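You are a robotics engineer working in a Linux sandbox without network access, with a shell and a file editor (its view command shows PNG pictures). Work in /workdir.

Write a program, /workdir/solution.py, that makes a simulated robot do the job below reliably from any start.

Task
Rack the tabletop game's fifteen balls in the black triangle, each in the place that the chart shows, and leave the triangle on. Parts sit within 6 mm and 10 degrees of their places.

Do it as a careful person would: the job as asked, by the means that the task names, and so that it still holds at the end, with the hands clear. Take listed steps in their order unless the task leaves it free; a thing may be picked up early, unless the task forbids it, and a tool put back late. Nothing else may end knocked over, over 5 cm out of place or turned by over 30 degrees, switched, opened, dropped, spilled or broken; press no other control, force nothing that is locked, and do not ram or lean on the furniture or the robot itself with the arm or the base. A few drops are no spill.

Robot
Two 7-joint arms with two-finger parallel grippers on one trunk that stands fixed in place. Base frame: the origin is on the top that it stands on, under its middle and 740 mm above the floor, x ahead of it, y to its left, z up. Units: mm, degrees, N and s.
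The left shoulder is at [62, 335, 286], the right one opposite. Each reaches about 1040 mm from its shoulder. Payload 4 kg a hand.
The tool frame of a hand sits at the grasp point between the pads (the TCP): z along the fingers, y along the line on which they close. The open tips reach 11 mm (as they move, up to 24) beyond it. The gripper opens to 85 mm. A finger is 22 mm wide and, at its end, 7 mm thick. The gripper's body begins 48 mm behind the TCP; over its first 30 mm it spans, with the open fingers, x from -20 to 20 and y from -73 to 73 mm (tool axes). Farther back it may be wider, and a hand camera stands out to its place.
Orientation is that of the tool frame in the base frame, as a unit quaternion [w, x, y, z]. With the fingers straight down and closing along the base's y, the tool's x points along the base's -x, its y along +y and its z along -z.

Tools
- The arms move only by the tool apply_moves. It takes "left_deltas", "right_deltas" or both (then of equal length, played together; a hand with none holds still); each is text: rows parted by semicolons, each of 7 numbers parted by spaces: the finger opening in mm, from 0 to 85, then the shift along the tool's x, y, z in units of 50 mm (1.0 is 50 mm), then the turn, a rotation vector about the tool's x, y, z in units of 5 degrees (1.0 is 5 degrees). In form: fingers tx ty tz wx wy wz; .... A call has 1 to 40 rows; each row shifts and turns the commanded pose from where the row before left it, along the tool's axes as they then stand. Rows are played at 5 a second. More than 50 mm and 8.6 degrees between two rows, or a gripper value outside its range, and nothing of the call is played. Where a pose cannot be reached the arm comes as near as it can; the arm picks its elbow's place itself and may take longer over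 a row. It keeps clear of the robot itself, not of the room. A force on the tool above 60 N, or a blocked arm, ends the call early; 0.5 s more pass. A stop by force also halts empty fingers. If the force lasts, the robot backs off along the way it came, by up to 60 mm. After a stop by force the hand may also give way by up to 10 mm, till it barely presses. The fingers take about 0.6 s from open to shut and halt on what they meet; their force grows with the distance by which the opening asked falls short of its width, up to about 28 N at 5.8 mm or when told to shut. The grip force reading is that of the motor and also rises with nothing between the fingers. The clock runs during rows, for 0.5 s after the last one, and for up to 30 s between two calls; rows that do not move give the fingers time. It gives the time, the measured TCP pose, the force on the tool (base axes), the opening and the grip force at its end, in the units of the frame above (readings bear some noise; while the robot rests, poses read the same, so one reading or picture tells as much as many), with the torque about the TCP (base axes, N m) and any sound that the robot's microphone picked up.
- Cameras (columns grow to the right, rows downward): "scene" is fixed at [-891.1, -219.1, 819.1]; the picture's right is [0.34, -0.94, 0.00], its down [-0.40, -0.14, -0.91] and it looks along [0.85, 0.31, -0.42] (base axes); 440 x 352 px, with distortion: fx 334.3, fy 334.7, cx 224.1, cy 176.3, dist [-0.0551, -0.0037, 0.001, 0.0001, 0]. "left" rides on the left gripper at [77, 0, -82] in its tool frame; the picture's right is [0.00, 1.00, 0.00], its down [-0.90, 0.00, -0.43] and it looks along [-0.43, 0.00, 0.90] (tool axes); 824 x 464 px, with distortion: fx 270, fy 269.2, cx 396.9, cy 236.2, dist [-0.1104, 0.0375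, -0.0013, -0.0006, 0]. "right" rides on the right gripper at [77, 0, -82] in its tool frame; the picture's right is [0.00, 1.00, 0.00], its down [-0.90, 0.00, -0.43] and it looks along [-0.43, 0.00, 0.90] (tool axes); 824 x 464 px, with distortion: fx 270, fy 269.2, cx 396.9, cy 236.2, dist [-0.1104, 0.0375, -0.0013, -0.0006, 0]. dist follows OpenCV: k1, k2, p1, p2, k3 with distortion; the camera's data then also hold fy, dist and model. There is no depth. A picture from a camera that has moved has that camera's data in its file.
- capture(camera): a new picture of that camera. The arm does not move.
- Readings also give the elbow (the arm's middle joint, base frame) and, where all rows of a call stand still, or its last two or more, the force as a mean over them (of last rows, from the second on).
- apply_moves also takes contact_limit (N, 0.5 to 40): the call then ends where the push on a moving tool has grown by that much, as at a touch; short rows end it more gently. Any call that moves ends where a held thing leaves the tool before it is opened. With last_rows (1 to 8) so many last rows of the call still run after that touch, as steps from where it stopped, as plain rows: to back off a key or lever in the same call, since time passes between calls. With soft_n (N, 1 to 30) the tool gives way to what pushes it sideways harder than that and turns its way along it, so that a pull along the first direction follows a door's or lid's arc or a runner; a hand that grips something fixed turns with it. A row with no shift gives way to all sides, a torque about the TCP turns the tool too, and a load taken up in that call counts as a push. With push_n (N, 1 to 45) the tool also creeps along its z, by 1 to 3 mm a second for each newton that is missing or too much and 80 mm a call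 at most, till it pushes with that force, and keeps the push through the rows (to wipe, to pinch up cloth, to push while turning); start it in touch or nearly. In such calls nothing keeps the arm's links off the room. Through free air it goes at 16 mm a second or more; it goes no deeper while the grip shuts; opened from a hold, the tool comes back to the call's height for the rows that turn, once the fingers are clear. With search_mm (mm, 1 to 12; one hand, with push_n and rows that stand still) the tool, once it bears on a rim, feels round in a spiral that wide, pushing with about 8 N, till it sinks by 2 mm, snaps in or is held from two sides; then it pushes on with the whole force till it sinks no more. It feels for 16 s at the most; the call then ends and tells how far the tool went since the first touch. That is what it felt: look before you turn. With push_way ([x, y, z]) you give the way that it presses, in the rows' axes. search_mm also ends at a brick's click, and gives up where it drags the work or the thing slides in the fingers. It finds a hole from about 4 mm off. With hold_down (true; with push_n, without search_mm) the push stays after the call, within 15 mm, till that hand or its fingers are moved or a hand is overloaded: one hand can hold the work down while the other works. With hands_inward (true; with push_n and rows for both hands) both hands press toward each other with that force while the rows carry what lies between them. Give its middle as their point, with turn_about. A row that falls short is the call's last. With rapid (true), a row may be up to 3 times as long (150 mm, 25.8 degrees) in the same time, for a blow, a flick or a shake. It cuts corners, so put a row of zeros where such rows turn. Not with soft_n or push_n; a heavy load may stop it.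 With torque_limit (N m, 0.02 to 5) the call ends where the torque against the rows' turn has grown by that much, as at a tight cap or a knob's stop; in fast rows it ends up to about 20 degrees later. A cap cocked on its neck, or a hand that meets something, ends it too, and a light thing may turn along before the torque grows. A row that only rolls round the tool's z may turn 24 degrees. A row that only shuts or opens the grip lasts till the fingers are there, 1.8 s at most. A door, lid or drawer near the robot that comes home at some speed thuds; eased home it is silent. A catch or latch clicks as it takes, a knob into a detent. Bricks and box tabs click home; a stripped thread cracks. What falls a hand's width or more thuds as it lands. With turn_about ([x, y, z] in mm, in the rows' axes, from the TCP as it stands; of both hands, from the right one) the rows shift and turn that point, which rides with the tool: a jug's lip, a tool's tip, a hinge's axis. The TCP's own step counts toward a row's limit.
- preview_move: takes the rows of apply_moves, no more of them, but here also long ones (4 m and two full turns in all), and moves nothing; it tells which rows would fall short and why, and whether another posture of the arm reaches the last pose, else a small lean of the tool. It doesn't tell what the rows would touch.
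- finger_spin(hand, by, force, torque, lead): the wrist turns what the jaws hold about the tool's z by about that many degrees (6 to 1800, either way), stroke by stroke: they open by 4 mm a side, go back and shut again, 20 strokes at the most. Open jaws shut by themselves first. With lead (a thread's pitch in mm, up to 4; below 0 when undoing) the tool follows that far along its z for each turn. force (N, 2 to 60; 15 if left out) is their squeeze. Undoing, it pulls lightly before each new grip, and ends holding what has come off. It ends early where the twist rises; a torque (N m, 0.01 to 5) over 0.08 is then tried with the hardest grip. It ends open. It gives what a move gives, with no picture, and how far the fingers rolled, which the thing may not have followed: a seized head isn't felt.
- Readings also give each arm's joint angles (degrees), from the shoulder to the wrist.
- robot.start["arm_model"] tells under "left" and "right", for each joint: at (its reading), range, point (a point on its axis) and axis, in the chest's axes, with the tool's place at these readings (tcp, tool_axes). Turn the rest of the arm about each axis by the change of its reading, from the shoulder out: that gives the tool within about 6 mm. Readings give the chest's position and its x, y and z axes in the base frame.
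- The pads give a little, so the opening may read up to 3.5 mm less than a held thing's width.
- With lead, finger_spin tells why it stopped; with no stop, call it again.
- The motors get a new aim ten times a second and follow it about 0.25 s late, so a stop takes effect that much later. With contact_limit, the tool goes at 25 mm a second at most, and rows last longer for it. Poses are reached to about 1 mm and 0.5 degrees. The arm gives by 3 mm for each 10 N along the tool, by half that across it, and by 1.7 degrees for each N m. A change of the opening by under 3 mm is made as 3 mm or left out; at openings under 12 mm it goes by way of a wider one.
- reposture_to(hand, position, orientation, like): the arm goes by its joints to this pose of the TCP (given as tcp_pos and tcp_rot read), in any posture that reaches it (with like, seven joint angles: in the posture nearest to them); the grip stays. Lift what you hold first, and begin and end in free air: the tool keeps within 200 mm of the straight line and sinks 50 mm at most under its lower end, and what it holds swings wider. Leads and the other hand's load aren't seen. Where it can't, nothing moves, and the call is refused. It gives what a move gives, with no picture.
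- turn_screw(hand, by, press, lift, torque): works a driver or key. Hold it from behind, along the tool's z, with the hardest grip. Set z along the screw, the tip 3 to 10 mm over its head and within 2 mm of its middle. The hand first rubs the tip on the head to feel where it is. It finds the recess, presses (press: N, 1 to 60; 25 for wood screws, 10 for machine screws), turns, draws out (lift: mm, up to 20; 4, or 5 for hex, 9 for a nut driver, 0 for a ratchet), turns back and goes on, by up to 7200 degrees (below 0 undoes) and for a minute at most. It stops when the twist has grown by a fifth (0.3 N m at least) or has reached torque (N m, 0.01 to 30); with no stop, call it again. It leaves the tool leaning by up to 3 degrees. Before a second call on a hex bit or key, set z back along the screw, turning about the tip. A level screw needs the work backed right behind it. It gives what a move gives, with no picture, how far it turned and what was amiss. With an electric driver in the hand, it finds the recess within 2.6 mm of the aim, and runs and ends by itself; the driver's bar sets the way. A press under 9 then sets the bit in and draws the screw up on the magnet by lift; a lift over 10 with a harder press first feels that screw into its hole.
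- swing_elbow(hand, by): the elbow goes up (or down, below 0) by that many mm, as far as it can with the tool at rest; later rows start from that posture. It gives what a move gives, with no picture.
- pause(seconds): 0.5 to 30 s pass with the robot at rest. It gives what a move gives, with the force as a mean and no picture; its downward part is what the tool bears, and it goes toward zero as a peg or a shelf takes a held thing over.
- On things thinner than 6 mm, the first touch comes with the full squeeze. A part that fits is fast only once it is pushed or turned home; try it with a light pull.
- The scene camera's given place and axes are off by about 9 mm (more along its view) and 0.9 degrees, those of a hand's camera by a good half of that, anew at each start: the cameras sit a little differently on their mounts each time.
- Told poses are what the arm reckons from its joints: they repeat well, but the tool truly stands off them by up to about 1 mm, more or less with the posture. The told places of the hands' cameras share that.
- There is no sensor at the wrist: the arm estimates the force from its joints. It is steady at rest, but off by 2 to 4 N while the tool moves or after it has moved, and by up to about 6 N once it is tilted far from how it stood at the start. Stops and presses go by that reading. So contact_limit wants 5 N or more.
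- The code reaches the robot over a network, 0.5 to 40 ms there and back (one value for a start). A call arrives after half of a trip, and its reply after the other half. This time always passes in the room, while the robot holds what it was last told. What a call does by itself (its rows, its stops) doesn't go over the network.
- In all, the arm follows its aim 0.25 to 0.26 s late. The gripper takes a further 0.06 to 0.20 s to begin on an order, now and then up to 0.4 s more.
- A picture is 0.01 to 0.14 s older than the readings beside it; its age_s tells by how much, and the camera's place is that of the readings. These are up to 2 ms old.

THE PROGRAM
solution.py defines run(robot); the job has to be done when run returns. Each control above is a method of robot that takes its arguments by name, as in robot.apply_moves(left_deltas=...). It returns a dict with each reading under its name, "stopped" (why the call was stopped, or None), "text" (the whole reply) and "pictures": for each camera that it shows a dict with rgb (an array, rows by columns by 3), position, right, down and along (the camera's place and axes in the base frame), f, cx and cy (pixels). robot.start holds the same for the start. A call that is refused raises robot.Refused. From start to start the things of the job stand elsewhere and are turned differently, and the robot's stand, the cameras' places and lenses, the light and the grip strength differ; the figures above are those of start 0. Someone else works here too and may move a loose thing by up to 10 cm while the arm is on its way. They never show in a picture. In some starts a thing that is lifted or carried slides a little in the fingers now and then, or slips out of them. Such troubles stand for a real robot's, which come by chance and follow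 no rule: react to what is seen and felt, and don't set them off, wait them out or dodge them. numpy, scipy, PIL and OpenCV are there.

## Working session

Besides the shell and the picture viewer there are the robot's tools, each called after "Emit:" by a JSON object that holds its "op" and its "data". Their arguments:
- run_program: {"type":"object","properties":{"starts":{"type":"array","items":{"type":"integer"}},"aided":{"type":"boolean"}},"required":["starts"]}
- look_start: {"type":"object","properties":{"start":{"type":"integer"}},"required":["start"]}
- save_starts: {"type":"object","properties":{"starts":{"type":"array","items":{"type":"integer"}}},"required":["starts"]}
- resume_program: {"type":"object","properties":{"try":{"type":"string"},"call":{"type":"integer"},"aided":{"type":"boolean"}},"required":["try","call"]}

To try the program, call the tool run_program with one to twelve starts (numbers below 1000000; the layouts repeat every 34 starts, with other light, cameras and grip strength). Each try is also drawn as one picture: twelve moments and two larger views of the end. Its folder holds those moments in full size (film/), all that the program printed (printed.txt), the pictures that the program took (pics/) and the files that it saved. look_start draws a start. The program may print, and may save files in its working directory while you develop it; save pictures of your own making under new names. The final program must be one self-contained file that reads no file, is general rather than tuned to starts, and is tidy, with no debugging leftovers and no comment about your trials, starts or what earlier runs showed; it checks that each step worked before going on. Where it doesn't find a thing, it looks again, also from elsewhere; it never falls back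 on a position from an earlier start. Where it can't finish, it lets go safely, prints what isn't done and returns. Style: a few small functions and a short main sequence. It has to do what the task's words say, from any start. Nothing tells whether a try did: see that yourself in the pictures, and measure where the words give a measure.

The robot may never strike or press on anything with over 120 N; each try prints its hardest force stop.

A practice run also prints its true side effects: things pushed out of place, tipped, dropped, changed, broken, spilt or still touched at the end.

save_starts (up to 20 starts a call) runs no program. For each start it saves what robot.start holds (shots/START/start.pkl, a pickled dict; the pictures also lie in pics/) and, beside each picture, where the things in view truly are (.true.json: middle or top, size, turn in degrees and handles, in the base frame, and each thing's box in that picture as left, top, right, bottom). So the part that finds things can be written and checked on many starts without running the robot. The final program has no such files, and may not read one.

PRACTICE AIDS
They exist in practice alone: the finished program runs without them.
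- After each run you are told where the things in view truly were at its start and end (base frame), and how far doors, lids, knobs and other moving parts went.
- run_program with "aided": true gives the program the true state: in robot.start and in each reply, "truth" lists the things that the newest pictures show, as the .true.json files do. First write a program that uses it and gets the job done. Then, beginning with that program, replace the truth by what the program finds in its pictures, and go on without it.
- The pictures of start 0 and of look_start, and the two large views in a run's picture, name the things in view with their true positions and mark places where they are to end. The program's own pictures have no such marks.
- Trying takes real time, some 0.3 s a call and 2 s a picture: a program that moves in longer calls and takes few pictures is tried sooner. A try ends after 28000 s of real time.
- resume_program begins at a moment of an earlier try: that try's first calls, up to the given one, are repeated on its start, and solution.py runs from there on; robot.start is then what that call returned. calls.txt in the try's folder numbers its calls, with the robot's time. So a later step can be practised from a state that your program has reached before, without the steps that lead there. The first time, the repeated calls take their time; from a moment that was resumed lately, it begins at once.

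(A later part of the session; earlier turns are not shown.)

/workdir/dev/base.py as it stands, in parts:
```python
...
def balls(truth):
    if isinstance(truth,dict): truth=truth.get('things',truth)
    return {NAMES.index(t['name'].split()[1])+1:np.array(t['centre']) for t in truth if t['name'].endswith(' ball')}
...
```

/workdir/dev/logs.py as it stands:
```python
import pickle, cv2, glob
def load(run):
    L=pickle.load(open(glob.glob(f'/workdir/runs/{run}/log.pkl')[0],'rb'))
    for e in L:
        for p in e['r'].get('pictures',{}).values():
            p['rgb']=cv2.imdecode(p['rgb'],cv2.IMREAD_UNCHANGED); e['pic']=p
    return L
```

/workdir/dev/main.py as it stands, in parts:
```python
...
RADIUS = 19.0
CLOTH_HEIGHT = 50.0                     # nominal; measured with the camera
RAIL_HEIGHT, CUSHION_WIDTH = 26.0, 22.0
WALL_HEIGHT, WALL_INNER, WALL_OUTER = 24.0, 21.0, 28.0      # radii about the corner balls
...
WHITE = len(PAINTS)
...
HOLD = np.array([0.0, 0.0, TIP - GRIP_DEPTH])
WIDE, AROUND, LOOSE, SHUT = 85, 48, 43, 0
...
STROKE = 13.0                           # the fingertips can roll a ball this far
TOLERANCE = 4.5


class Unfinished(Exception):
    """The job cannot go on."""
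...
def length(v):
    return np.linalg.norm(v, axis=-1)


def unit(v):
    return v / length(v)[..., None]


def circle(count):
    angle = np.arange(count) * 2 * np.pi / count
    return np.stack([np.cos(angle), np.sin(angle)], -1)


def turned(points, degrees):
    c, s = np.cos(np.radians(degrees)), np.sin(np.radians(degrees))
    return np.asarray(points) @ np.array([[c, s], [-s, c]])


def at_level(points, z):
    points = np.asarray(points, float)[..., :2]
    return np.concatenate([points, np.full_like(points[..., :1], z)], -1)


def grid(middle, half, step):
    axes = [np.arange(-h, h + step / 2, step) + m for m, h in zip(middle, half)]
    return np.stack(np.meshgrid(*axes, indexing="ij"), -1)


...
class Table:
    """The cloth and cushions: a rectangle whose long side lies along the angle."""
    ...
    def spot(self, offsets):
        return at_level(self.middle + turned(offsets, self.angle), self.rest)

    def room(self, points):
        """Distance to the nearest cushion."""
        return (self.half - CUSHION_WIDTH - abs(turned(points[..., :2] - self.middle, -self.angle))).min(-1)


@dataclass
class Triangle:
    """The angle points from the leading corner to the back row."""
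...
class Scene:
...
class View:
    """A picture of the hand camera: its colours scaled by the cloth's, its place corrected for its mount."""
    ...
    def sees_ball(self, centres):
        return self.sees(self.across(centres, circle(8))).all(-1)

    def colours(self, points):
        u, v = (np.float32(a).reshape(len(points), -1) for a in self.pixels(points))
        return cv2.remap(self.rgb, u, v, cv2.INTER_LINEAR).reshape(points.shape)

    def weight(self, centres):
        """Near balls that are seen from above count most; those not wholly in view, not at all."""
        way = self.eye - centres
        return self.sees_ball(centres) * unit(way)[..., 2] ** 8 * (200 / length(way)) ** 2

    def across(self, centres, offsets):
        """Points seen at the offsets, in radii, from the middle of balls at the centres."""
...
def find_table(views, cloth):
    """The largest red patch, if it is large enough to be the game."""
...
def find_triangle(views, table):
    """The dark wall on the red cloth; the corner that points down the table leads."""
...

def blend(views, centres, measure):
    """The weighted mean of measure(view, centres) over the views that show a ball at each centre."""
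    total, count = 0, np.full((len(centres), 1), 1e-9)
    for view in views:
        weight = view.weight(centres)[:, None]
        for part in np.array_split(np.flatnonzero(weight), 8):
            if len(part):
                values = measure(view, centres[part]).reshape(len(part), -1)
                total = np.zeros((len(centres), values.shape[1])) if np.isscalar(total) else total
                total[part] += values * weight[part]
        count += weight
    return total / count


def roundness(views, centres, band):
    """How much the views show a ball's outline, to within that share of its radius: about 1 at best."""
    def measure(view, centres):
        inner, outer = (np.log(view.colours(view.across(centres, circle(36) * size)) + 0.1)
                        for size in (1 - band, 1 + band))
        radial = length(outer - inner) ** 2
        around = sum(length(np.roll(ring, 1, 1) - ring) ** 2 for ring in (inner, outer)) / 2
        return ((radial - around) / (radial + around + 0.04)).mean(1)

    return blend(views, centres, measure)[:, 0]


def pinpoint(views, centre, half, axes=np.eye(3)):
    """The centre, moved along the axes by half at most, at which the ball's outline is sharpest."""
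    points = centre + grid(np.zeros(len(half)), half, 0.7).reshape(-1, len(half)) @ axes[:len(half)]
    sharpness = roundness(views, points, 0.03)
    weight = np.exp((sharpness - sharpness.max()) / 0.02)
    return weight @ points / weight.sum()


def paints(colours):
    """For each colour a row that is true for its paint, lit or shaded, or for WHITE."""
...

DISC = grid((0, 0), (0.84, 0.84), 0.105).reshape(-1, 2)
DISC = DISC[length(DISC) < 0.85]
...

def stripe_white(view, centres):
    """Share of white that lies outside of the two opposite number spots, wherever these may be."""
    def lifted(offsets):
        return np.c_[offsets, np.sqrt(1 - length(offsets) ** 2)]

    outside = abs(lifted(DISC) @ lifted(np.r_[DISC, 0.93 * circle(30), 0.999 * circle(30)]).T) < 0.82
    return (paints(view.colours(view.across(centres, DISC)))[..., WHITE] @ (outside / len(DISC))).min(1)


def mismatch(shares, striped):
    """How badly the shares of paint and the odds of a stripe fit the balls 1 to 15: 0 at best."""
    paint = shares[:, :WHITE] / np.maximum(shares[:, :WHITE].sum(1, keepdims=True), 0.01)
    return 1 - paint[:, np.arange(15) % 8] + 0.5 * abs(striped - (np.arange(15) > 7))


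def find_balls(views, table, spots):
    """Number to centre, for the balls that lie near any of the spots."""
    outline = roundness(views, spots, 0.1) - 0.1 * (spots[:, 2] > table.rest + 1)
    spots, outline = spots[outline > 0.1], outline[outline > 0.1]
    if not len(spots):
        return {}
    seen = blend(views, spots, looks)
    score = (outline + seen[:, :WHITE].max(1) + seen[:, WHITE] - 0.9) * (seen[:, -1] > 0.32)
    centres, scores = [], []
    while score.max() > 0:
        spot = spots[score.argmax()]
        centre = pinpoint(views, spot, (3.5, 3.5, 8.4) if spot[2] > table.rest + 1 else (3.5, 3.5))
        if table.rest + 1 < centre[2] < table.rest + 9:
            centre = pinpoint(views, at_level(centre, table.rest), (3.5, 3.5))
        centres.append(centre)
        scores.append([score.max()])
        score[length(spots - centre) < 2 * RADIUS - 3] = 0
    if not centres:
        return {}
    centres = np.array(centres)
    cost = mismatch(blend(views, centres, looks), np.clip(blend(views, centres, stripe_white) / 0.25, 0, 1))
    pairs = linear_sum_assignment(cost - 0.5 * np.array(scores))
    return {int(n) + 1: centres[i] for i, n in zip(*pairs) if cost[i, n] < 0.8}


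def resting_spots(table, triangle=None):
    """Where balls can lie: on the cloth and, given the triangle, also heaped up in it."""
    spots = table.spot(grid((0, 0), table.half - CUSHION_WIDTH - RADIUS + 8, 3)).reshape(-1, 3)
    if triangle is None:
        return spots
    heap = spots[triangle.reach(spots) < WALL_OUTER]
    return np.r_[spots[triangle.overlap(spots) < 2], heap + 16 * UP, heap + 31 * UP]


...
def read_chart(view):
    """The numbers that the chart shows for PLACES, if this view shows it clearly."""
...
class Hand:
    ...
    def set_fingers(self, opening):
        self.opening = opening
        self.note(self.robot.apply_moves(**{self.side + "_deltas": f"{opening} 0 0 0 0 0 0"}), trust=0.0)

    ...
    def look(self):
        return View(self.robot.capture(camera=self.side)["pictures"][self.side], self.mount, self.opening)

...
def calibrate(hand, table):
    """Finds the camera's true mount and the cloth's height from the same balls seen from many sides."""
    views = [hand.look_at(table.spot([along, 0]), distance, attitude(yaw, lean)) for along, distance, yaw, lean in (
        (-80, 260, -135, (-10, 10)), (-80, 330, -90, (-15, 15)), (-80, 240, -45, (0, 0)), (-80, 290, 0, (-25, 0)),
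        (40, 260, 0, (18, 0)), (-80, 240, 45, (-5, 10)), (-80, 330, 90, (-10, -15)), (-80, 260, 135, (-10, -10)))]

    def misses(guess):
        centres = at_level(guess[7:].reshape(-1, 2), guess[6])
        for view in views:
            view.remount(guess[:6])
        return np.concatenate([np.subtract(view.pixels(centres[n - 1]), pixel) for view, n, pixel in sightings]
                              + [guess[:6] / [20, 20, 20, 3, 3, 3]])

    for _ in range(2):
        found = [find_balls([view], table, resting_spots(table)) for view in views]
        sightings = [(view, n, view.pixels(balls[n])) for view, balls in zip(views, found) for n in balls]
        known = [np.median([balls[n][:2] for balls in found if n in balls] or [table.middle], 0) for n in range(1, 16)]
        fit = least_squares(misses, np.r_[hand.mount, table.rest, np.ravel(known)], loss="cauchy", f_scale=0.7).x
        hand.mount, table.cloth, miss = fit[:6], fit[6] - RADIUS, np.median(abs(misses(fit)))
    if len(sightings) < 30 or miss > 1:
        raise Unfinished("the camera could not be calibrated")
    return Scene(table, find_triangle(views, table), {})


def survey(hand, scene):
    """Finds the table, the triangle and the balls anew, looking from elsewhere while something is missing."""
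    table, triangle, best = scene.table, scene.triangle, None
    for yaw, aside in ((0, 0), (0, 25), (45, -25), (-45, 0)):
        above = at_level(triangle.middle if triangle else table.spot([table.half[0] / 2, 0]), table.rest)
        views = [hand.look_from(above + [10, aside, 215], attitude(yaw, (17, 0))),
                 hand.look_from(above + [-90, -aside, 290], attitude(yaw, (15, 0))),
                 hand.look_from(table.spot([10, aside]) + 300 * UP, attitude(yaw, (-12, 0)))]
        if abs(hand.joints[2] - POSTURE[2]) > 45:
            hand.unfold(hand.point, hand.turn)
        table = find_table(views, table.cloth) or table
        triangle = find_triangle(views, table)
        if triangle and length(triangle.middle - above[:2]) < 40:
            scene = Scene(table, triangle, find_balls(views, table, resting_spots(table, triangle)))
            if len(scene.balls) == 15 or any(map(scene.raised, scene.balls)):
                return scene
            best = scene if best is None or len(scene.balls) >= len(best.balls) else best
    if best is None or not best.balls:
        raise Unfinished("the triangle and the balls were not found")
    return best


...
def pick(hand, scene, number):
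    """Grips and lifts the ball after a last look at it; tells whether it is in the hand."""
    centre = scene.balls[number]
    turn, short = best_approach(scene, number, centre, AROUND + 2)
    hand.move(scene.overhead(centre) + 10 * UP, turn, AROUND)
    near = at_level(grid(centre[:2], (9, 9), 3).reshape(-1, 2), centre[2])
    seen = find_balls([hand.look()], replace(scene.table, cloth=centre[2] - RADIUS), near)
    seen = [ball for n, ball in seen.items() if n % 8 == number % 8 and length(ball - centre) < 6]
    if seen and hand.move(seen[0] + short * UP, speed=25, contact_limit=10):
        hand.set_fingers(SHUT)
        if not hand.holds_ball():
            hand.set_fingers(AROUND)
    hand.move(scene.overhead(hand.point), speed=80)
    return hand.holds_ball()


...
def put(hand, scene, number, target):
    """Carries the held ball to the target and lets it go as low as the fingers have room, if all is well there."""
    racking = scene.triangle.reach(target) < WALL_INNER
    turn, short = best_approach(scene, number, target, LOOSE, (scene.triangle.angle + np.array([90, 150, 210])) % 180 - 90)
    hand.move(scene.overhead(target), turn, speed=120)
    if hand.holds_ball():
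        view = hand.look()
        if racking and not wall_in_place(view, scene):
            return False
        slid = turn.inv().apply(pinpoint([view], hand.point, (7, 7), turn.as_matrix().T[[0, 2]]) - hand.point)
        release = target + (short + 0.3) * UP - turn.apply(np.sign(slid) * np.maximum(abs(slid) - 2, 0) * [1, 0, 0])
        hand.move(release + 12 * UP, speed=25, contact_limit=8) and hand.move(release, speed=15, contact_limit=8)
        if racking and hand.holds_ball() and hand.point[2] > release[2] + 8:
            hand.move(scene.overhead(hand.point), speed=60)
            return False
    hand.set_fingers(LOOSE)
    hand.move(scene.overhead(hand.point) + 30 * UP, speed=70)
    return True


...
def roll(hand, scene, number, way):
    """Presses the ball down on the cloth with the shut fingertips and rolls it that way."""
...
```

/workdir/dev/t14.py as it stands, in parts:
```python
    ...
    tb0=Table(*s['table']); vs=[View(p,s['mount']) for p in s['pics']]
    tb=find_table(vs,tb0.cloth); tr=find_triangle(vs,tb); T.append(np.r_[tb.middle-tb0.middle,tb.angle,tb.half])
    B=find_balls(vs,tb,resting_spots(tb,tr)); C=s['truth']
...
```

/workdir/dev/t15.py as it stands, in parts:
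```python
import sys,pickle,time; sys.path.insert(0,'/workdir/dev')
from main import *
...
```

View /tmp/a.png

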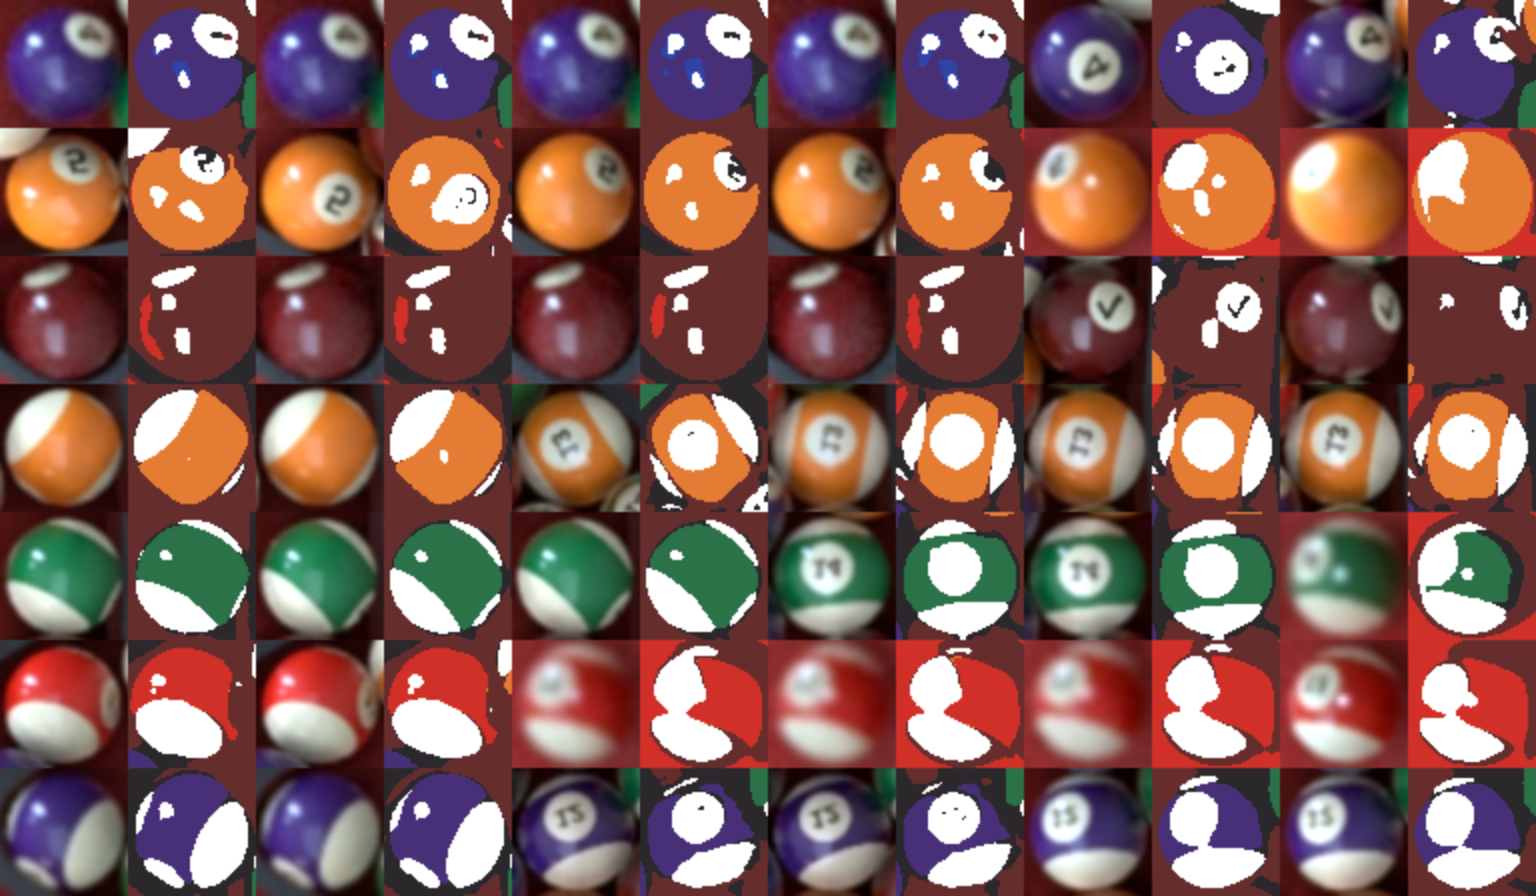

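```bash
cd /workdir; python - <<'EOF'
s=open('dev/main.py').read()
def between(a,b,new):
    global s
    i=s.index(a); j=s.index(b,i) if b else len(s)
    s=s[:i]+new+s[j:]
between("def stripe_white","def mismatch",'''def stripedness(view, centres):
    """How well two opposite white caps, however turned, fit the balls: above 0 for stripes."""
    def lifted(offsets):
        return np.c_[offsets, np.sqrt(1 - length(offsets) ** 2)]

    caps = abs(lifted(DISC * 1.08) @ lifted(np.r_[DISC * 1.12, 0.98 * circle(40), 0.999 * circle(40)]).T) > 0.6
    white = paints(view.colours(view.across(centres, DISC * 1.08)))[..., WHITE]
    return ((white - 0.45) @ caps).max(1) / len(DISC)


''')
s=s.replace("np.clip(blend(views, centres, stripe_white) / 0.25, 0, 1))","np.clip(0.5 + 8 * blend(views, centres, stripedness), 0, 1))")
s=s.replace("(seen[:, -1] > 0.32)","(seen[:, -1] > 0.45)")
s=s.replace('''        return (self.half - CUSHION_WIDTH - abs(turned(points[..., :2] - self.middle, -self.angle))).min(-1)
''','''        return (self.half - CUSHION_WIDTH - abs(turned(points[..., :2] - self.middle, -self.angle))).min(-1)

    def pockets(self):
        return self.spot(grid((0, 0), (1, 1), 1)[:, ::2].reshape(-1, 2) * (self.half - POCKET_INSET))
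''')
s=s.replace("RAIL_HEIGHT, CUSHION_WIDTH = 26.0, 22.0","RAIL_HEIGHT, CUSHION_WIDTH, POCKET_INSET = 26.0, 22.0, 34.0")
s=s.replace("    if triangle is None:\n        return spots\n","    spots = spots[length(spots[:, None] - table.pockets()).min(1) > RADIUS]\n    if triangle is None:\n        return spots\n")
s=s.replace("        table = find_table(views, table.cloth) or table\n","""        seen = find_table(views, table.cloth)
        table = seen if seen and length(seen.middle - table.middle) > 20 else table
""")
open('dev/main.py','w').write(s)
EOF
sed -i 's/stripe_white/stripedness/g; s/tb=find_table(vs,tb0.cloth);/tb=tb0;/' dev/t14.py
python dev/t14.py 2 0 > /tmp/o1 2>&1 & python dev/t14.py 2 1; wait; cat /tmp/o1
```

```text
010_start10 41 yaw0 [(2, array([579., -86.,  69.]), array([ 367., -258.,   69.])), (3, array([ 368., -128.,   69.]), array([436., -89.,  69.])), (7, array([ 370., -168.,   69.]), array([ 305., -174.,   69.])), (10, array([ 367., -259.,   69.]), array([579., -86.,  69.])), (11, array([436., -88.,  69.]), array([371., -86.,  69.])), (15, array([ 305., -175.,   69.]), array([ 370., -167.,   69.]))]
010_start10 109 yaw0 [(3, array([ 371., -128.,   69.]), array([436., -89.,  69.])), (11, array([436., -88.,  69.]), array([371., -86.,  69.]))]
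010_start10 167 yaw0 [(7, array([ 791., -229.,  100.]), array([ 795., -126.,   69.]))]
010_start10 225 yaw0 [(7, array([ 665., -165.,   69.]), array([ 795., -126.,   69.]))]
010_start10 247 yaw0 [(7, array([ 663., -164.,   69.]), array([ 796., -124.,   69.]))]
010_start11 30 yawed [(2, array([579., -87.,  69.]), array([ 367., -258.,   69.])), (3, array([ 332., -143.,   69.]), array([436., -89.,  69.])), (7, array([ 369., -168.,   69.]), array([ 305., -174.,   69.])), (10, array([ 365., -259.,   69.]), array([579., -86.,  69.])), (15, array([ 304., -174.,   69.]), array([ 370., -167.,   69.]))]
010_start11 49 yawed [(2, array([579., -87.,  69.]), array([ 367., -258.,   69.])), (3, array([ 412., -227.,   69.]), array([436., -89.,  69.])), (7, array([ 369., -168.,   69.]), array([ 305., -174.,   69.])), (10, array([ 365., -258.,   69.]), array([579., -86.,  69.])), (11, array([436., -89.,  69.]), array([371., -85.,  69.])), (15, array([ 304., -174.,   69.]), array([ 370., -167.,   69.]))]
010_start11 84 yaw0 [(7, array([ 369., -168.,   69.]), array([ 305., -174.,   69.])), (15, array([ 304., -175.,   69.]), array([ 370., -167.,   69.]))]
010_start11 133 yaw0 [(2, array([579., -87.,  69.]), array([ 367., -258.,   69.])), (10, array([ 366., -259.,   69.]), array([579., -86.,  69.]))]
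010_start11 168 yaw0 [(3, array([ 398., -287.,   69.]), array([436., -89.,  69.])), (11, array([436., -89.,  69.]), array([371., -85.,  69.]))]
010_start11 203 yaw0 [(7, array([ 714., -209.,   69.]), array([ 782., -132.,   69.]))]
010_start12 95 yaw0 [(7, array([ 734., -109.,   99.]), array([ 744., -125.,   69.]))]
010_start12 165 yaw0 [(7, array([ 675., -203.,   69.]), array([ 745., -127.,   69.]))]
010_start12 234 yaw0 [(7, array([ 608., -164.,   69.]), array([ 745., -127.,   69.]))]
010_start12 268 yaw0 [(7, array([ 675., -160.,   83.]), array([ 745., -127.,   69.]))]
010_start3 24 yaw0 [(2, array([529., -87.,  69.]), array([ 317., -258.,   69.])), (3, array([ 281., -143.,   69.]), array([386., -89.,  69.])), (7, array([ 319., -167.,   69.]), array([ 255., -174.,   69.])), (10, array([ 315., -258.,   69.]), array([529., -86.,  69.])), (15, array([ 254., -173.,   69.]), array([ 320., -167.,   69.]))]
010_start3 59 yaw0 [(3, array([ 239., -208.,   69.]), array([386., -89.,  69.])), (7, array([ 319., -167.,   69.]), array([ 255., -174.,   69.])), (11, array([385., -88.,  69.]), array([321., -85.,  69.])), (15, array([ 254., -174.,   69.]), array([ 320., -167.,   69.]))]
010_start3 117 yaw0 [(7, array([ 738., -230.,  101.]), array([ 745., -125.,   69.]))]
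010_start3 152 yaw0 [(2, array([529., -87.,  69.]), array([ 317., -258.,   69.])), (7, array([ 739., -232.,   95.]), array([ 746., -125.,   69.])), (10, array([ 315., -258.,   69.]), array([529., -86.,  69.]))]
010_start3 222 yaw0 [(7, array([ 610., -165.,   69.]), array([ 746., -125.,   69.]))]
010_start3 256 yaw0 [(7, array([ 611., -165.,   82.]), array([ 746., -125.,   69.]))]
010_start6 58 yaw0 [(4, array([ 249., -255.,   70.]), array([ 254., -256.,   69.]))]
010_start6 128 yaw0 [(5, array([ 743., -205.,   70.]), array([ 711., -106.,   69.])), (13, array([ 709., -107.,   70.]), array([ 744., -204.,   69.]))]
010_start6 163 yaw0 [(7, array([ 676., -203.,   70.]), array([ 746., -127.,   69.]))]
010_start6 197 yaw0 [(5, array([ 744., -204.,   70.]), array([ 711., -107.,   69.])), (13, array([ 709., -107.,   70.]), array([ 745., -203.,   69.]))]
010_start6 232 yaw0 [(7, array([ 610., -165.,   70.]), array([ 746., -127.,   69.]))]
010_start6 307 yaw0 [(8, array([ 673., -160.,   82.]), array([ 677., -164.,   69.]))]
010_start8 24 yaw0 [(3, array([247., -48.,  70.]), array([386., -89.,  69.])), (7, None, array([ 255., -174.,   69.])), (11, array([386., -88.,  70.]), array([321., -85.,  69.])), (15, array([ 255., -175.,   70.]), array([ 320., -167.,   69.]))]
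010_start8 42 yaw0 [(3, array([247., -47.,  70.]), array([386., -89.,  69.])), (7, array([ 320., -168.,   70.]), array([ 255., -174.,   69.])), (11, array([386., -88.,  70.]), array([321., -85.,  69.])), (15, array([ 255., -174.,   70.]), array([ 320., -167.,   69.]))]
010_start8 78 yaw0 [(3, array([ 251., -296.,   70.]), array([386., -89.,  69.])), (11, array([386., -89.,  70.]), array([321., -85.,  69.]))]
010_start8 303 yaw0 [(3, array([545., -52.,  70.]), array([386., -89.,  69.])), (11, array([386., -89.,  70.]), array([321., -85.,  69.]))]
time 90.09438228607178 72
table [  0.   0.   0. 352. 182.] [  0.   0.   0. 356. 184.]
rms  [1.63 1.94 1.69 1.79 1.52 1.68 2.19 1.95 1.42 1.6  1.66 1.6  1.61 1.71 1.96]
max  [3.47 4.16 3.76 4.22 3.08 3.26 4.7  3.17 2.86 3.02 3.83 2.96 3.07 3.17 3.8 ]
stripe [0.07 0.06 0.1  0.06 0.09 0.08 0.07 0.09 0.16 0.09 0.14 0.11 0.06 0.1  0.11]
pale [0.84 0.8  0.81 0.63 0.92 0.81 0.81 0.82 0.81 0.92 0.93 0.9  0.93 0.92 0.93]
010_start10 24 yaw0 [(2, array([579., -86.,  69.]), array([ 367., -258.,   69.])), (3, array([ 284., -144.,   69.]), array([436., -89.,  69.])), (7, array([ 370., -168.,   69.]), array([ 305., -174.,   69.])), (10, array([ 367., -259.,   69.]), array([579., -86.,  69.])), (15, array([ 305., -174.,   69.]), array([ 370., -167.,   69.]))]
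010_start10 58 yaw0 [(5, array([ 507., -257.,   69.]), array([ 437., -169.,   69.])), (7, array([ 370., -168.,   69.]), array([ 305., -174.,   69.])), (13, array([ 437., -169.,   69.]), array([ 506., -257.,   69.])), (15, array([ 305., -175.,   69.]), array([ 370., -167.,   69.]))]
010_start10 92 yaw0 [(2, array([579., -86.,  69.]), array([ 367., -258.,   69.])), (3, array([ 368., -128.,   69.]), array([436., -89.,  69.])), (10, array([ 367., -258.,   69.]), array([579., -86.,  69.])), (11, array([436., -88.,  69.]), array([371., -86.,  69.]))]
010_start10 115 yawed [(3, array([372., -86.,  69.]), array([436., -89.,  69.])), (11, array([436., -88.,  69.]), array([371., -86.,  69.]))]
010_start10 150 yaw0 [(2, array([579., -86.,  69.]), array([ 367., -258.,   69.])), (7, array([ 791., -229.,  100.]), array([ 795., -126.,   69.])), (10, array([ 367., -259.,   69.]), array([579., -86.,  69.]))]
010_start10 173 yawed [(7, array([ 792., -229.,   96.]), array([ 795., -126.,   69.]))]
010_start10 236 yaw0 [(7, array([ 665., -164.,   80.]), array([ 795., -126.,   69.]))]
010_start11 43 yaw0 [(3, array([371., -86.,  69.]), array([436., -89.,  69.])), (11, array([436., -89.,  69.]), array([371., -85.,  69.]))]
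010_start11 92 yaw0 [(3, array([ 398., -286.,   69.]), array([436., -89.,  69.])), (11, array([436., -89.,  69.]), array([371., -85.,  69.]))]
010_start11 116 yawed [(2, array([579., -87.,  69.]), array([ 367., -258.,   69.])), (7, array([ 775., -115.,  100.]), array([ 782., -132.,   69.])), (10, array([ 365., -258.,   69.]), array([579., -86.,  69.]))]
010_start11 151 yaw0 [(7, array([ 774., -115.,  102.]), array([ 782., -132.,   69.]))]
010_start11 186 yaw0 [(3, array([ 399., -287.,   69.]), array([436., -89.,  69.])), (7, array([ 714., -209.,   69.]), array([ 782., -132.,   69.])), (11, array([436., -89.,  69.]), array([ 747., -228.,   69.]))]
010_start12 216 yaw0 [(7, array([ 675., -203.,   69.]), array([ 745., -127.,   69.]))]
010_start12 251 yaw0 [(7, array([ 608., -164.,   69.]), array([ 745., -127.,   69.]))]
010_start12 276 yaw0 [(7, array([ 676., -160.,   82.]), array([ 745., -127.,   69.]))]
010_start3 99 yaw0 [(2, array([529., -87.,  69.]), array([ 317., -258.,   69.])), (10, array([ 315., -258.,   69.]), array([529., -86.,  69.]))]
010_start3 170 yaw0 [(7, array([ 739., -232.,   95.]), array([ 746., -125.,   69.]))]
010_start3 239 yaw0 [(7, array([ 610., -165.,   69.]), array([ 746., -125.,   69.]))]
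010_start3 273 yaw0 [(7, array([ 680., -162.,   82.]), array([ 745., -125.,   69.]))]
010_start6 41 yaw0 [(2, array([527., -86.,  70.]), array([ 317., -258.,   69.])), (10, array([ 314., -257.,   70.]), array([529., -86.,  69.]))]
010_start6 110 yaw0 [(7, array([ 710., -224.,   70.]), array([ 744., -125.,   69.]))]
010_start6 145 yaw0 [(7, array([ 735., -232.,  101.]), array([ 744., -125.,   69.]))]
010_start6 215 yaw0 [(5, array([ 744., -203.,   70.]), array([ 711., -107.,   69.])), (7, array([ 610., -165.,   70.]), array([ 746., -127.,   69.])), (13, array([ 709., -107.,   70.]), array([ 745., -203.,   69.]))]
010_start6 249 yaw0 [(7, array([ 610., -165.,   83.]), array([ 746., -127.,   69.]))]
010_start8 30 yawed [(2, array([529., -87.,  70.]), array([ 317., -258.,   69.])), (3, array([ 295., -135.,   70.]), array([386., -89.,  69.])), (7, array([ 320., -168.,   70.]), array([ 255., -174.,   69.])), (10, array([ 315., -258.,   70.]), array([529., -86.,  69.])), (11, array([386., -88.,  70.]), array([321., -85.,  69.])), (15, array([ 255., -174.,   70.]), array([ 320., -167.,   69.]))]
010_start8 60 yaw0 [(3, array([ 253., -296.,   70.]), array([386., -89.,  69.])), (6, array([ 729., -173.,   70.]), array([ 531., -253.,   69.])), (11, array([386., -89.,  70.]), array([321., -85.,  69.])), (14, array([ 531., -254.,   70.]), array([ 728., -172.,   69.]))]
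010_start8 131 yaw0 [(3, array([ 347., -191.,   70.]), array([386., -89.,  69.])), (7, array([ 724., -239.,  107.]), array([ 726., -132.,   69.])), (11, array([386., -88.,  70.]), array([321., -85.,  69.])), (15, array([ 725., -133.,   70.]), array([ 320., -167.,   69.]))]
010_start8 204 yaw0 [(3, array([545., -52.,  70.]), array([386., -89.,  69.])), (11, array([386., -89.,  70.]), array([321., -85.,  69.]))]
010_start8 270 yaw0 [(3, array([544., -52.,  70.]), array([386., -89.,  69.])), (11, array([386., -88.,  70.]), array([321., -85.,  69.]))]
010_start8 292 yaw0 [(3, array([500., -61.,  70.]), array([386., -89.,  69.])), (11, array([386., -89.,  70.]), array([321., -85.,  69.]))]
time 89.56510472297668 72
table [  0.   0.   0. 352. 182.] [  0.   0.   0. 356. 184.]
rms  [1.66 1.97 1.69 1.77 1.56 1.65 1.97 1.83 1.44 1.57 1.67 1.59 1.58 1.67 1.97]
max  [3.53 3.88 3.26 4.32 2.65 3.28 3.67 2.85 2.73 3.16 2.9  3.06 3.19 3.22 4.14]
stripe [0.06 0.12 0.1  0.05 0.09 0.08 0.07 0.09 0.17 0.1  0.15 0.12 0.07 0.1  0.11]
pale [0.85 0.76 0.84 0.62 0.9  0.85 0.76 0.82 0.85 0.9  0.9  0.9  0.9  0.9  0.9 ]
```

```bash
cd /workdir; cat > dev/t16.py <<'EOF'
import sys,pickle,time; sys.path.insert(0,'/workdir/dev')
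from main import *
np.set_printoptions(precision=2,suppress=True,linewidth=200)
S=pickle.load(open('/tmp/surveys.pkl','rb'))[::2]
G=grid((0,0),(1,1),.05).reshape(-1,2); G=G[length(G)<.99]
D=[]
for s in S:
    vs=[View(p,s['mount']) for p in s['pics']]
    for n in range(1,16):
        c=np.array(s['truth'][n],float)
        if not any(v.sees_ball(c) for v in vs): continue
        c=pinpoint(vs,c,(3.5,3.5))[None]
        D.append((n,[(v.weight(c)[0],v.colours(v.across(c,G))[0]) for v in vs if v.sees_ball(c[0])]))
pickle.dump((G,D),open('/tmp/discs.pkl','wb'))
EOF
python dev/t16.py; cat > dev/t17.py <<'EOF'
import sys,pickle,time; sys.path.insert(0,'/workdir/dev')
from main import *
np.set_printoptions(precision=2,suppress=True,linewidth=200)
G,D=pickle.load(open('/tmp/discs.pkl','rb'))
N=np.array([n for n,l in D for _ in l]); I=np.array([i for i,(n,l) in enumerate(D) for _ in l]); Wt=np.array([w for n,l in D for w,_ in l]); C=np.array([c for n,l in D for _,c in l])
Wh=np.concatenate([paints(c)[...,WHITE] for c in np.array_split(C,40)]); n1=np.array([n for n,l in D])
def lifted(o): return np.c_[o,np.sqrt(1-length(o)**2)]
AX=lifted(np.r_[DISC*1.12,.98*circle(40),.999*circle(40)])
def rep(name,v):
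    v=np.bincount(I,v*Wt)/np.bincount(I,Wt); so,st=v[n1<9],v[n1>8]
    print(name,'solid',np.percentile(so,[50,99,100]),'stripe',np.percentile(st,[0,1,50]),'pair margin',np.array([v[n1==k+8].min()-v[n1==k].max() for k in range(1,8)]))
for r in (.85,.92,.97):
    m=length(G)<r; dots=abs(lifted(G[m])@AX.T); W=Wh[:,m]
    for cc in (.5,.6):
        rep(f'cap {r} {cc}',((W-.45)@(dots>cc)).max(1)/m.sum())
        rep(f'diff {r} {cc}',(((W-.5)@(dots>cc)).max(1)-((W-.5)@(dots>.89)).max(1))/m.sum())
    for cs in (.82,.87): rep(f'out {r} {cs}',(W@(1.*(dots<cs))).min(1)/m.sum())
    rep(f'ring {r}',((W-.3)@((dots>.58)&(dots<.86))).max(1)/m.sum())
EOF
python dev/t17.py
```

```text
cap 0.85 0.5 solid [0.05 0.12 0.13] stripe [0.04 0.07 0.19] pair margin [ 0.07 -0.03  0.04  0.05 -0.07 -0.05 -0.01]
diff 0.85 0.5 solid [-0.07 -0.03 -0.02] stripe [-0.1  -0.09  0.04] pair margin [ 0.11 -0.06  0.06  0.02 -0.07 -0.03  0.01]
cap 0.85 0.6 solid [0.07 0.13 0.13] stripe [0.07 0.07 0.18] pair margin [ 0.08 -0.03  0.02  0.05 -0.05 -0.04 -0.02]
diff 0.85 0.6 solid [-0.04 -0.01  0.  ] stripe [-0.09 -0.08  0.05] pair margin [ 0.12 -0.06  0.04 -0.01 -0.09 -0.04 -0.01]
out 0.85 0.82 solid [0.   0.04 0.05] stripe [0.02 0.03 0.21] pair margin [ 0.13  0.12  0.08  0.06 -0.03  0.03  0.09]
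out 0.85 0.87 solid [0.01 0.06 0.07] stripe [0.04 0.05 0.27] pair margin [ 0.14  0.12  0.12  0.12 -0.02  0.03  0.09]
ring 0.85 solid [0.08 0.12 0.12] stripe [0.09 0.12 0.18] pair margin [ 0.02  0.03  0.03  0.05 -0.02 -0.01  0.  ]
cap 0.92 0.5 solid [0.02 0.07 0.08] stripe [0.05 0.06 0.17] pair margin [ 0.1  -0.    0.06  0.08 -0.01  0.01 -0.  ]
diff 0.92 0.5 solid [-0.09 -0.04 -0.03] stripe [-0.08 -0.08  0.04] pair margin [ 0.13 -0.02  0.07  0.06 -0.05  0.01  0.02]
cap 0.92 0.6 solid [0.04 0.1  0.11] stripe [0.06 0.07 0.17] pair margin [ 0.11 -0.    0.04  0.07 -0.03  0.01 -0.  ]
diff 0.92 0.6 solid [-0.06 -0.02 -0.  ] stripe [-0.06 -0.06  0.05] pair margin [ 0.14 -0.01  0.05  0.02 -0.06 -0.    0.  ]
out 0.92 0.82 solid [0.   0.04 0.04] stripe [0.04 0.08 0.25] pair margin [ 0.14  0.13  0.1   0.1  -0.    0.07  0.1 ]
out 0.92 0.87 solid [0.02 0.06 0.06] stripe [0.07 0.1  0.3 ] pair margin [0.16 0.13 0.13 0.16 0.01 0.08 0.11]
ring 0.92 solid [0.06 0.09 0.1 ] stripe [0.1  0.11 0.16] pair margin [0.03 0.04 0.04 0.06 0.02 0.04 0.03]
cap 0.97 0.5 solid [-0.01  0.05  0.06] stripe [0.05 0.05 0.15] pair margin [0.11 0.03 0.07 0.1  0.   0.04 0.02]
diff 0.97 0.5 solid [-0.11 -0.06 -0.04] stripe [-0.08 -0.07  0.04] pair margin [ 0.13  0.01  0.08  0.07 -0.03  0.03  0.04]
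cap 0.97 0.6 solid [0.02 0.08 0.09] stripe [0.06 0.07 0.16] pair margin [ 0.12  0.02  0.05  0.09 -0.02  0.04  0.02]
diff 0.97 0.6 solid [-0.07 -0.03 -0.01] stripe [-0.05 -0.04  0.06] pair margin [ 0.14  0.01  0.06  0.04 -0.04  0.02  0.02]
out 0.97 0.82 solid [0.   0.04 0.04] stripe [0.06 0.12 0.26] pair margin [0.15 0.14 0.11 0.13 0.02 0.11 0.11]
out 0.97 0.87 solid [0.02 0.05 0.07] stripe [0.1  0.15 0.3 ] pair margin [0.17 0.14 0.14 0.18 0.03 0.11 0.13]
ring 0.97 solid [0.04 0.08 0.08] stripe [0.1  0.1  0.15] pair margin [0.04 0.05 0.05 0.06 0.03 0.05 0.03]
```

```bash
cd /workdir; python - <<'EOF'
s=open('dev/main.py').read()
def between(a,b,new):
    global s
    i=s.index(a); j=s.index(b,i) if b else len(s)
    s=s[:i]+new+s[j:]
between("DISC = grid","def mismatch",'''def disc(radius):
    points = grid((0, 0), (1, 1), 0.1).reshape(-1, 2) * radius
    return points[length(points) < radius]


def paint_shares(view, centres):
    return paints(view.colours(view.across(centres, disc(0.85)))).mean(1)


def ballness(view, centres):
    """About 1 for one paint with a glint or white on it and no cloth showing through."""
    colours = view.colours(view.across(centres, disc(0.85)[::2]))
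    shares = paints(colours).mean(1)
    cloth = ((colours[..., 0] > 2.7 * colours[..., 1]) & (colours[..., 0] < 0.72)).mean(1)
    glint = np.clip((colours.min(2).max(1) - 0.3) / 0.2, 0, 1)
    return shares[:, :WHITE].max(1) + shares[:, WHITE] - 0.5 * cloth + 0.5 * (glint - 1)


def stripedness(view, centres):
    """The odds of a stripe: more white than two opposite number spots can account for."""
    def lifted(offsets):
        return np.c_[offsets, np.sqrt(1 - length(offsets) ** 2)]

    outside = abs(lifted(disc(0.96)) @ lifted(np.r_[disc(0.96), 0.99 * circle(40)]).T) < 0.86
    white = paints(view.colours(view.across(centres, disc(0.96))))[..., WHITE]
    return np.clip((white @ (outside / len(outside))).min(1) / 0.18, 0, 1)


''')
between("def find_balls","def resting_spots",'''def round_things(views, table, spots):
    """Centres of what looks like balls near any of the spots, and a score above 0 for each."""
    score = roundness(views, spots, 0.1) - 0.1 * (spots[:, 2] > table.rest + 1)
    spots, score = spots[score > 0.1], score[score > 0.1]
    score = score + blend(views, spots, ballness)[:, 0] - BAR
    while score.max(initial=0) > 0:
        spot = spots[score.argmax()]
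        centre = pinpoint(views, spot, (3.5, 3.5, 8.4) if spot[2] > table.rest + 1 else (3.5, 3.5))
        if spot[2] > table.rest + 1 and centre[2] < table.rest + 9:
            centre = pinpoint(views, at_level(centre, table.rest), (3.5, 3.5))
        yield np.append(centre, score.max())
        score[length(spots - centre) < 2 * RADIUS - 3] = 0


def find_balls(views, table, spots, before=()):
    """Number to centre. Of two that look alike, a ball is rather the one that lay there before."""
    found = np.reshape(list(round_things(views, table, spots)), (-1, 4))
    if not len(found):
        return {}
    centres, scores = found[:, :3], found[:, 3:]
    cost = mismatch(blend(views, centres, paint_shares), blend(views, centres, stripedness))
    for n in before:
        cost[:, n - 1] -= 0.2 * (length(centres - before[n]) < 10)
    return {int(n) + 1: centres[i] for i, n in zip(*linear_sum_assignment(cost - 0.5 * scores)) if cost[i, n] < 0.8}


''')
between("def blend(","def roundness",'''def blend(views, centres, measure):
    """The weighted mean of measure(view, centres) over the views that show a ball at each centre."""
    total, count = np.zeros((len(centres), 1)), 1e-9
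    for view in views:
        weight = view.weight(centres)[:, None]
        seen = np.flatnonzero(weight)
        if len(seen):
            values = np.concatenate([measure(view, centres[part]) for part in np.array_split(seen, len(seen) // 2000 + 1)])
            spread = np.zeros((len(centres), values.size // len(seen)))
            spread[seen] = values.reshape(len(seen), -1)
            total, count = total + spread * weight, count + weight
    return total / count


''')
s=s.replace("TOLERANCE = 4.5\n","TOLERANCE = 4.5\nBAR = 0.6\n")
open('dev/main.py','w').write(s)
EOF
cat > dev/t18.py <<'EOF'
import sys,pickle,time; sys.path.insert(0,'/workdir/dev')
from main import *
np.set_printoptions(precision=2,suppress=True,linewidth=200)
S=pickle.load(open('/tmp/surveys.pkl','rb'))
Q={n:[] for n in range(1,16)}; F=[]; t=time.time()
for s in S[int(sys.argv[2])::int(sys.argv[1])]:
    tb=Table(*s['table']); vs=[View(p,s['mount']) for p in s['pics']]; tr=find_triangle(vs,tb)
    C=np.array([s['truth'][n] for n in range(1,16)],float)
    for f in round_things(vs,tb,resting_spots(tb,tr)):
        d=length(C-f[:3]); info=(round(f[3],2),s['run'],s['i'],f[:3].round(),d.argmin()+1,d.min().round(),roundness(vs,f[None,:3],.1),blend(vs,f[None,:3],ballness)[0])
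        (Q[d.argmin()+1] if d.min()<6 else F).append(info)
print(time.time()-t); print('count',[len(Q[n]) for n in Q]); print('min',np.array([min(q[0] for q in Q[n]) for n in Q]))
for f in sorted(sum(Q.values(),[]),key=lambda f:f[0])[:4]: print('  weak',*f)
print(len(F))
for f in sorted(F,key=lambda f:-f[0])[:8]: print('  false',*f)
EOF
python dev/t18.py 4 0 > /tmp/o1 2>&1 & python dev/t18.py 4 1; wait; cat /tmp/o1
```

```text
42.61545205116272
count [36, 36, 36, 36, 36, 36, 36, 36, 36, 36, 36, 36, 36, 36, 36]
min [0.98 0.89 0.59 0.7  0.92 0.98 0.66 0.54 0.91 0.78 0.75 0.72 0.94 0.89 0.76]
  weak 0.54 010_start12 309 [ 676. -163.   69.] 8 2.0 [0.1] [0.93]
  weak 0.54 010_start6 307 [ 673. -162.   70.] 8 4.0 [0.2] [0.92]
  weak 0.55 010_start12 342 [ 676. -164.   69.] 8 2.0 [0.19] [0.91]
  weak 0.59 010_start3 308 [ 678. -204.   69.] 3 1.0 [0.58] [0.67]
123
  false 0.45 010_start10 319 [ 797. -224.  106.] 6 39.0 [0.46] [0.74]
  false 0.45 010_start11 314 [ 791. -108.   95.] 15 30.0 [0.35] [0.87]
  false 0.43 010_start10 109 [ 794. -143.  103.] 7 38.0 [0.32] [0.76]
  false 0.41 010_start10 225 [ 796. -143.   95.] 7 31.0 [0.3] [0.78]
  false 0.4 010_start10 275 [ 797. -225.  103.] 6 37.0 [0.47] [0.74]
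  false 0.4 010_start11 133 [ 783. -151.   97.] 7 33.0 [0.34] [0.78]
  false 0.4 010_start3 187 [736. -99. 103.] 15 37.0 [0.34] [0.8]
  false 0.38 010_start10 167 [ 796. -143.   97.] 7 33.0 [0.31] [0.78]
42.72379541397095
count [36, 36, 36, 36, 36, 36, 36, 36, 36, 36, 36, 36, 36, 36, 36]
min [0.96 0.82 0.62 0.69 0.92 0.97 0.71 0.56 0.89 0.76 0.75 0.72 0.97 0.88 0.71]
  weak 0.56 010_start12 301 [ 676. -163.   69.] 8 3.0 [0.09] [0.94]
  weak 0.56 010_start12 334 [ 675. -164.   69.] 8 3.0 [0.19] [0.92]
  weak 0.6 010_start6 331 [ 676. -164.   70.] 8 1.0 [0.1] [0.93]
  weak 0.61 010_start3 298 [ 678. -164.   69.] 8 1.0 [0.27] [0.91]
122
  false 0.44 010_start10 308 [ 797. -224.  105.] 6 39.0 [0.43] [0.73]
  false 0.43 010_start6 180 [736. -97. 103.] 15 37.0 [0.28] [0.84]
  false 0.42 010_start10 264 [802. -93. 106.] 15 39.0 [0.54] [0.77]
  false 0.41 010_start10 207 [ 796. -143.   95.] 7 31.0 [0.3] [0.77]
  false 0.41 010_start10 264 [ 797. -224.  103.] 6 37.0 [0.38] [0.8]
  false 0.4 010_start11 186 [ 783. -151.   95.] 7 32.0 [0.34] [0.77]
  false 0.4 010_start6 180 [ 735. -230.  101.] 6 35.0 [0.33] [0.81]
  false 0.4 010_start6 331 [735. -97. 101.] 15 34.0 [0.31] [0.85]
```

```bash
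cd /workdir; python - <<'EOF'
s=open('dev/main.py').read()
s=s.replace("""        score[length(spots - centre) < 2 * RADIUS - 3] = 0
""","""        sight = unit(max(views, key=lambda view: view.weight(centre)).eye - centre)
        score[(length(spots - centre) < 2 * RADIUS - 3) | (length(np.cross(spots - centre, sight)) < RADIUS)] = 0
""")
s=s.replace("BAR = 0.6\n","BAR = 0.8\n")
s=s.replace("resting_spots(table, triangle)))\n            if len","resting_spots(table, triangle), before))\n            if len")
s=s.replace("    table, triangle, best = scene.table, scene.triangle, None\n","    table, triangle, before, best = scene.table, scene.triangle, scene.balls, None\n")
s=s.replace("""    hand.set_fingers(LOOSE)
""","""    scene.balls[number] = at_level(hand.point, scene.table.rest)
    hand.set_fingers(LOOSE)
""")
s=s.replace("""    seen = find_balls([hand.look()], replace(scene.table, cloth=centre[2] - RADIUS), near)
""","""    seen = find_balls([hand.look()], replace(scene.table, cloth=centre[2] - RADIUS), near)
""")
s=s.replace("    return Scene(table, find_triangle(views, table), {})","    return Scene(table, find_triangle(views, table), find_balls(views, table, resting_spots(table)))")
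s=s.replace("""    if len(sightings) < 30 or miss > 1:
        raise Unfinished("the camera could not be calibrated")
""","""    if len(sightings) < 30 or miss > 1:
        raise Unfinished("the camera could not be calibrated")
    table = find_table(views, table.cloth) or table
""")
open('dev/main.py','w').write(s)
EOF
cat > dev/t19.py <<'EOF'
import sys,pickle,time,glob; sys.path.insert(0,'/workdir/dev')
from main import *
import logs
from base import balls
np.set_printoptions(precision=1,suppress=True,linewidth=200)
class FakeHand:
    def __init__(s,pics): s.p=iter(pics); s.mount=np.zeros(6)
    def look_at(s,*a): return View(next(s.p),s.mount)
for d in sorted(glob.glob(f'runs/{sys.argv[1]}')):
    L=logs.load(d[5:]); Z=np.zeros(6); P=lambda w:[e for e in L if 'pic' in e and w in e['who']]
    print(d,[read_chart(View(e['pic'],Z))==[14, 12, 7, 4, 13, 5, 11, 15, 6, 2, 9, 10, 3, 1, 8] for e in P('locate_chart')])
    tb=find_table([View(P('locate_table')[0]['pic'],Z)],50)
    cal=[e['pic'] for e in P('calibrate')]; cal=cal if len(cal)==8 else cal+[P('locate_table')[0]['pic'],P('survey')[2]['pic']]
    h=FakeHand(cal); t=time.time(); sc=calibrate(h,tb); C=P('survey')[2]['truth']
    print('  ',h.mount,sc.table.middle,sc.table.half,round(sc.table.cloth,1),sc.triangle.middle,len(sc.balls),np.mean([sc.balls[n]-C[n] for n in sc.balls],0),round(time.time()-t,1))
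    H=[]
    for e in P('pick')[:14]:
        i=[k for k,x in enumerate(L) if x is e][0]; r=L[i-1]['r']; p=r['right_tcp_pos']+Rotation.from_quat(np.roll(r['right_tcp_rot'],-1)).apply(HOLD)
        n=min(range(1,16),key=lambda n:length((e['truth'][n]-p)[:2])); c=e['truth'][n]
        if length((c-p)[:2])>5: continue
        b=find_balls([View(e['pic'],h.mount,54)],sc.table,at_level(grid(p[:2],(9,9),3).reshape(-1,2),sc.table.rest))
        if [k%8 for k in b]!=[n%8]: print('   hover',n,b)
        else: H.append(list(b.values())[0]-c)
    print('   hover',np.mean(H,0),np.std(H,0))
EOF
python dev/t18.py 4 2 > /tmp/o1 2>&1 & python dev/t19.py '010_*'; wait; cat /tmp/o1
```

```text
runs/010_start10 [True]
   [-0.4 -0.8  0.1  0.   0.4  0.1] [ 560. -165.] [354. 182.] 50.1 [ 752. -164.] 15 [0.8 0.1 0.1] 10.1
   hover [0.7 0.6 0.1] [0.6 0.6 0. ]
runs/010_start11 [True]
   [ 2.4 -6.9  6.2 -0.  -0.2  0.1] [ 560. -165.] [354. 182.] 50.3 [ 749. -167.] 15 [-0.2 -0.8  0.3] 10.1
   hover [-0.  -1.   0.3] [0.7 0.2 0. ]
runs/010_start12 [True]
   [-3.3 -7.1  3.4  0.1 -0.2 -0. ] [ 504. -165.] [354. 182.] 50.6 [ 699. -164.] 15 [-2.5  0.   0.6] 10.5
   hover [-2.1 -0.2  0.6] [0.6 0.5 0. ]
runs/010_start3 [True]
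   [ 3.9 -4.4  6.   0.8 -0.   0. ] [ 508. -165.] [354. 182.] 50.6 [ 700. -167.] 15 [-1.  -0.2  0.6] 10.4
   hover [-0.8 -0.1  0.6] [0.6 0.4 0. ]
runs/010_start6 [True]
   [-0.9  4.8  0.7  0.1 -0.5  0.5] [ 508. -165.] [354. 182.] 51.0 [ 700. -167.] 15 [-1.7 -0.   1. ] 10.3
   hover [-1.7 -0.1  1. ] [0.5 0.3 0. ]
runs/010_start8 [True]
   [  1.    3.8 -20.   -0.1   0.4   0.5] [ 510. -165.] [352. 182.] 51.0 [ 701. -167.] 15 [ 0.3 -0.8  1. ] 9.7
   hover [ 0.5 -0.9  1. ] [0.5 0.2 0. ]
37.04054093360901
count [36, 36, 36, 36, 36, 36, 36, 36, 36, 36, 36, 36, 36, 36, 36]
min [0.76 0.65 0.41 0.47 0.72 0.79 0.5  0.3  0.64 0.57 0.54 0.54 0.75 0.71 0.55]
  weak 0.3 010_start12 315 [ 675. -163.   69.] 8 3.0 [0.16] [0.94]
  weak 0.37 010_start12 348 [ 676. -164.   69.] 8 2.0 [0.15] [0.92]
  weak 0.38 010_start6 283 [ 677. -165.   70.] 8 1.0 [0.09] [0.89]
  weak 0.41 010_start3 318 [ 678. -204.   69.] 3 1.0 [0.57] [0.66]
16
  false 0.24 010_start12 315 [ 203. -308.   69.] 1 432.0 [0.59] [0.45]
  false 0.2 010_start12 348 [ 202. -310.   69.] 1 434.0 [0.61] [0.46]
  false 0.18 010_start10 173 [ 259. -310.   69.] 2 120.0 [0.6] [0.41]
  false 0.18 010_start8 30 [241. -49.  70.] 14 39.0 [0.16] [0.5]
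  false 0.16 010_start10 115 [ 258. -311.   69.] 2 121.0 [0.63] [0.44]
  false 0.15 010_start10 115 [262. -22.  69.] 11 126.0 [0.51] [0.34]
  false 0.15 010_start12 315 [202. -16.  69.] 1 435.0 [0.52] [0.46]
  false 0.15 010_start12 348 [202. -16.  69.] 1 435.0 [0.52] [0.45]
```

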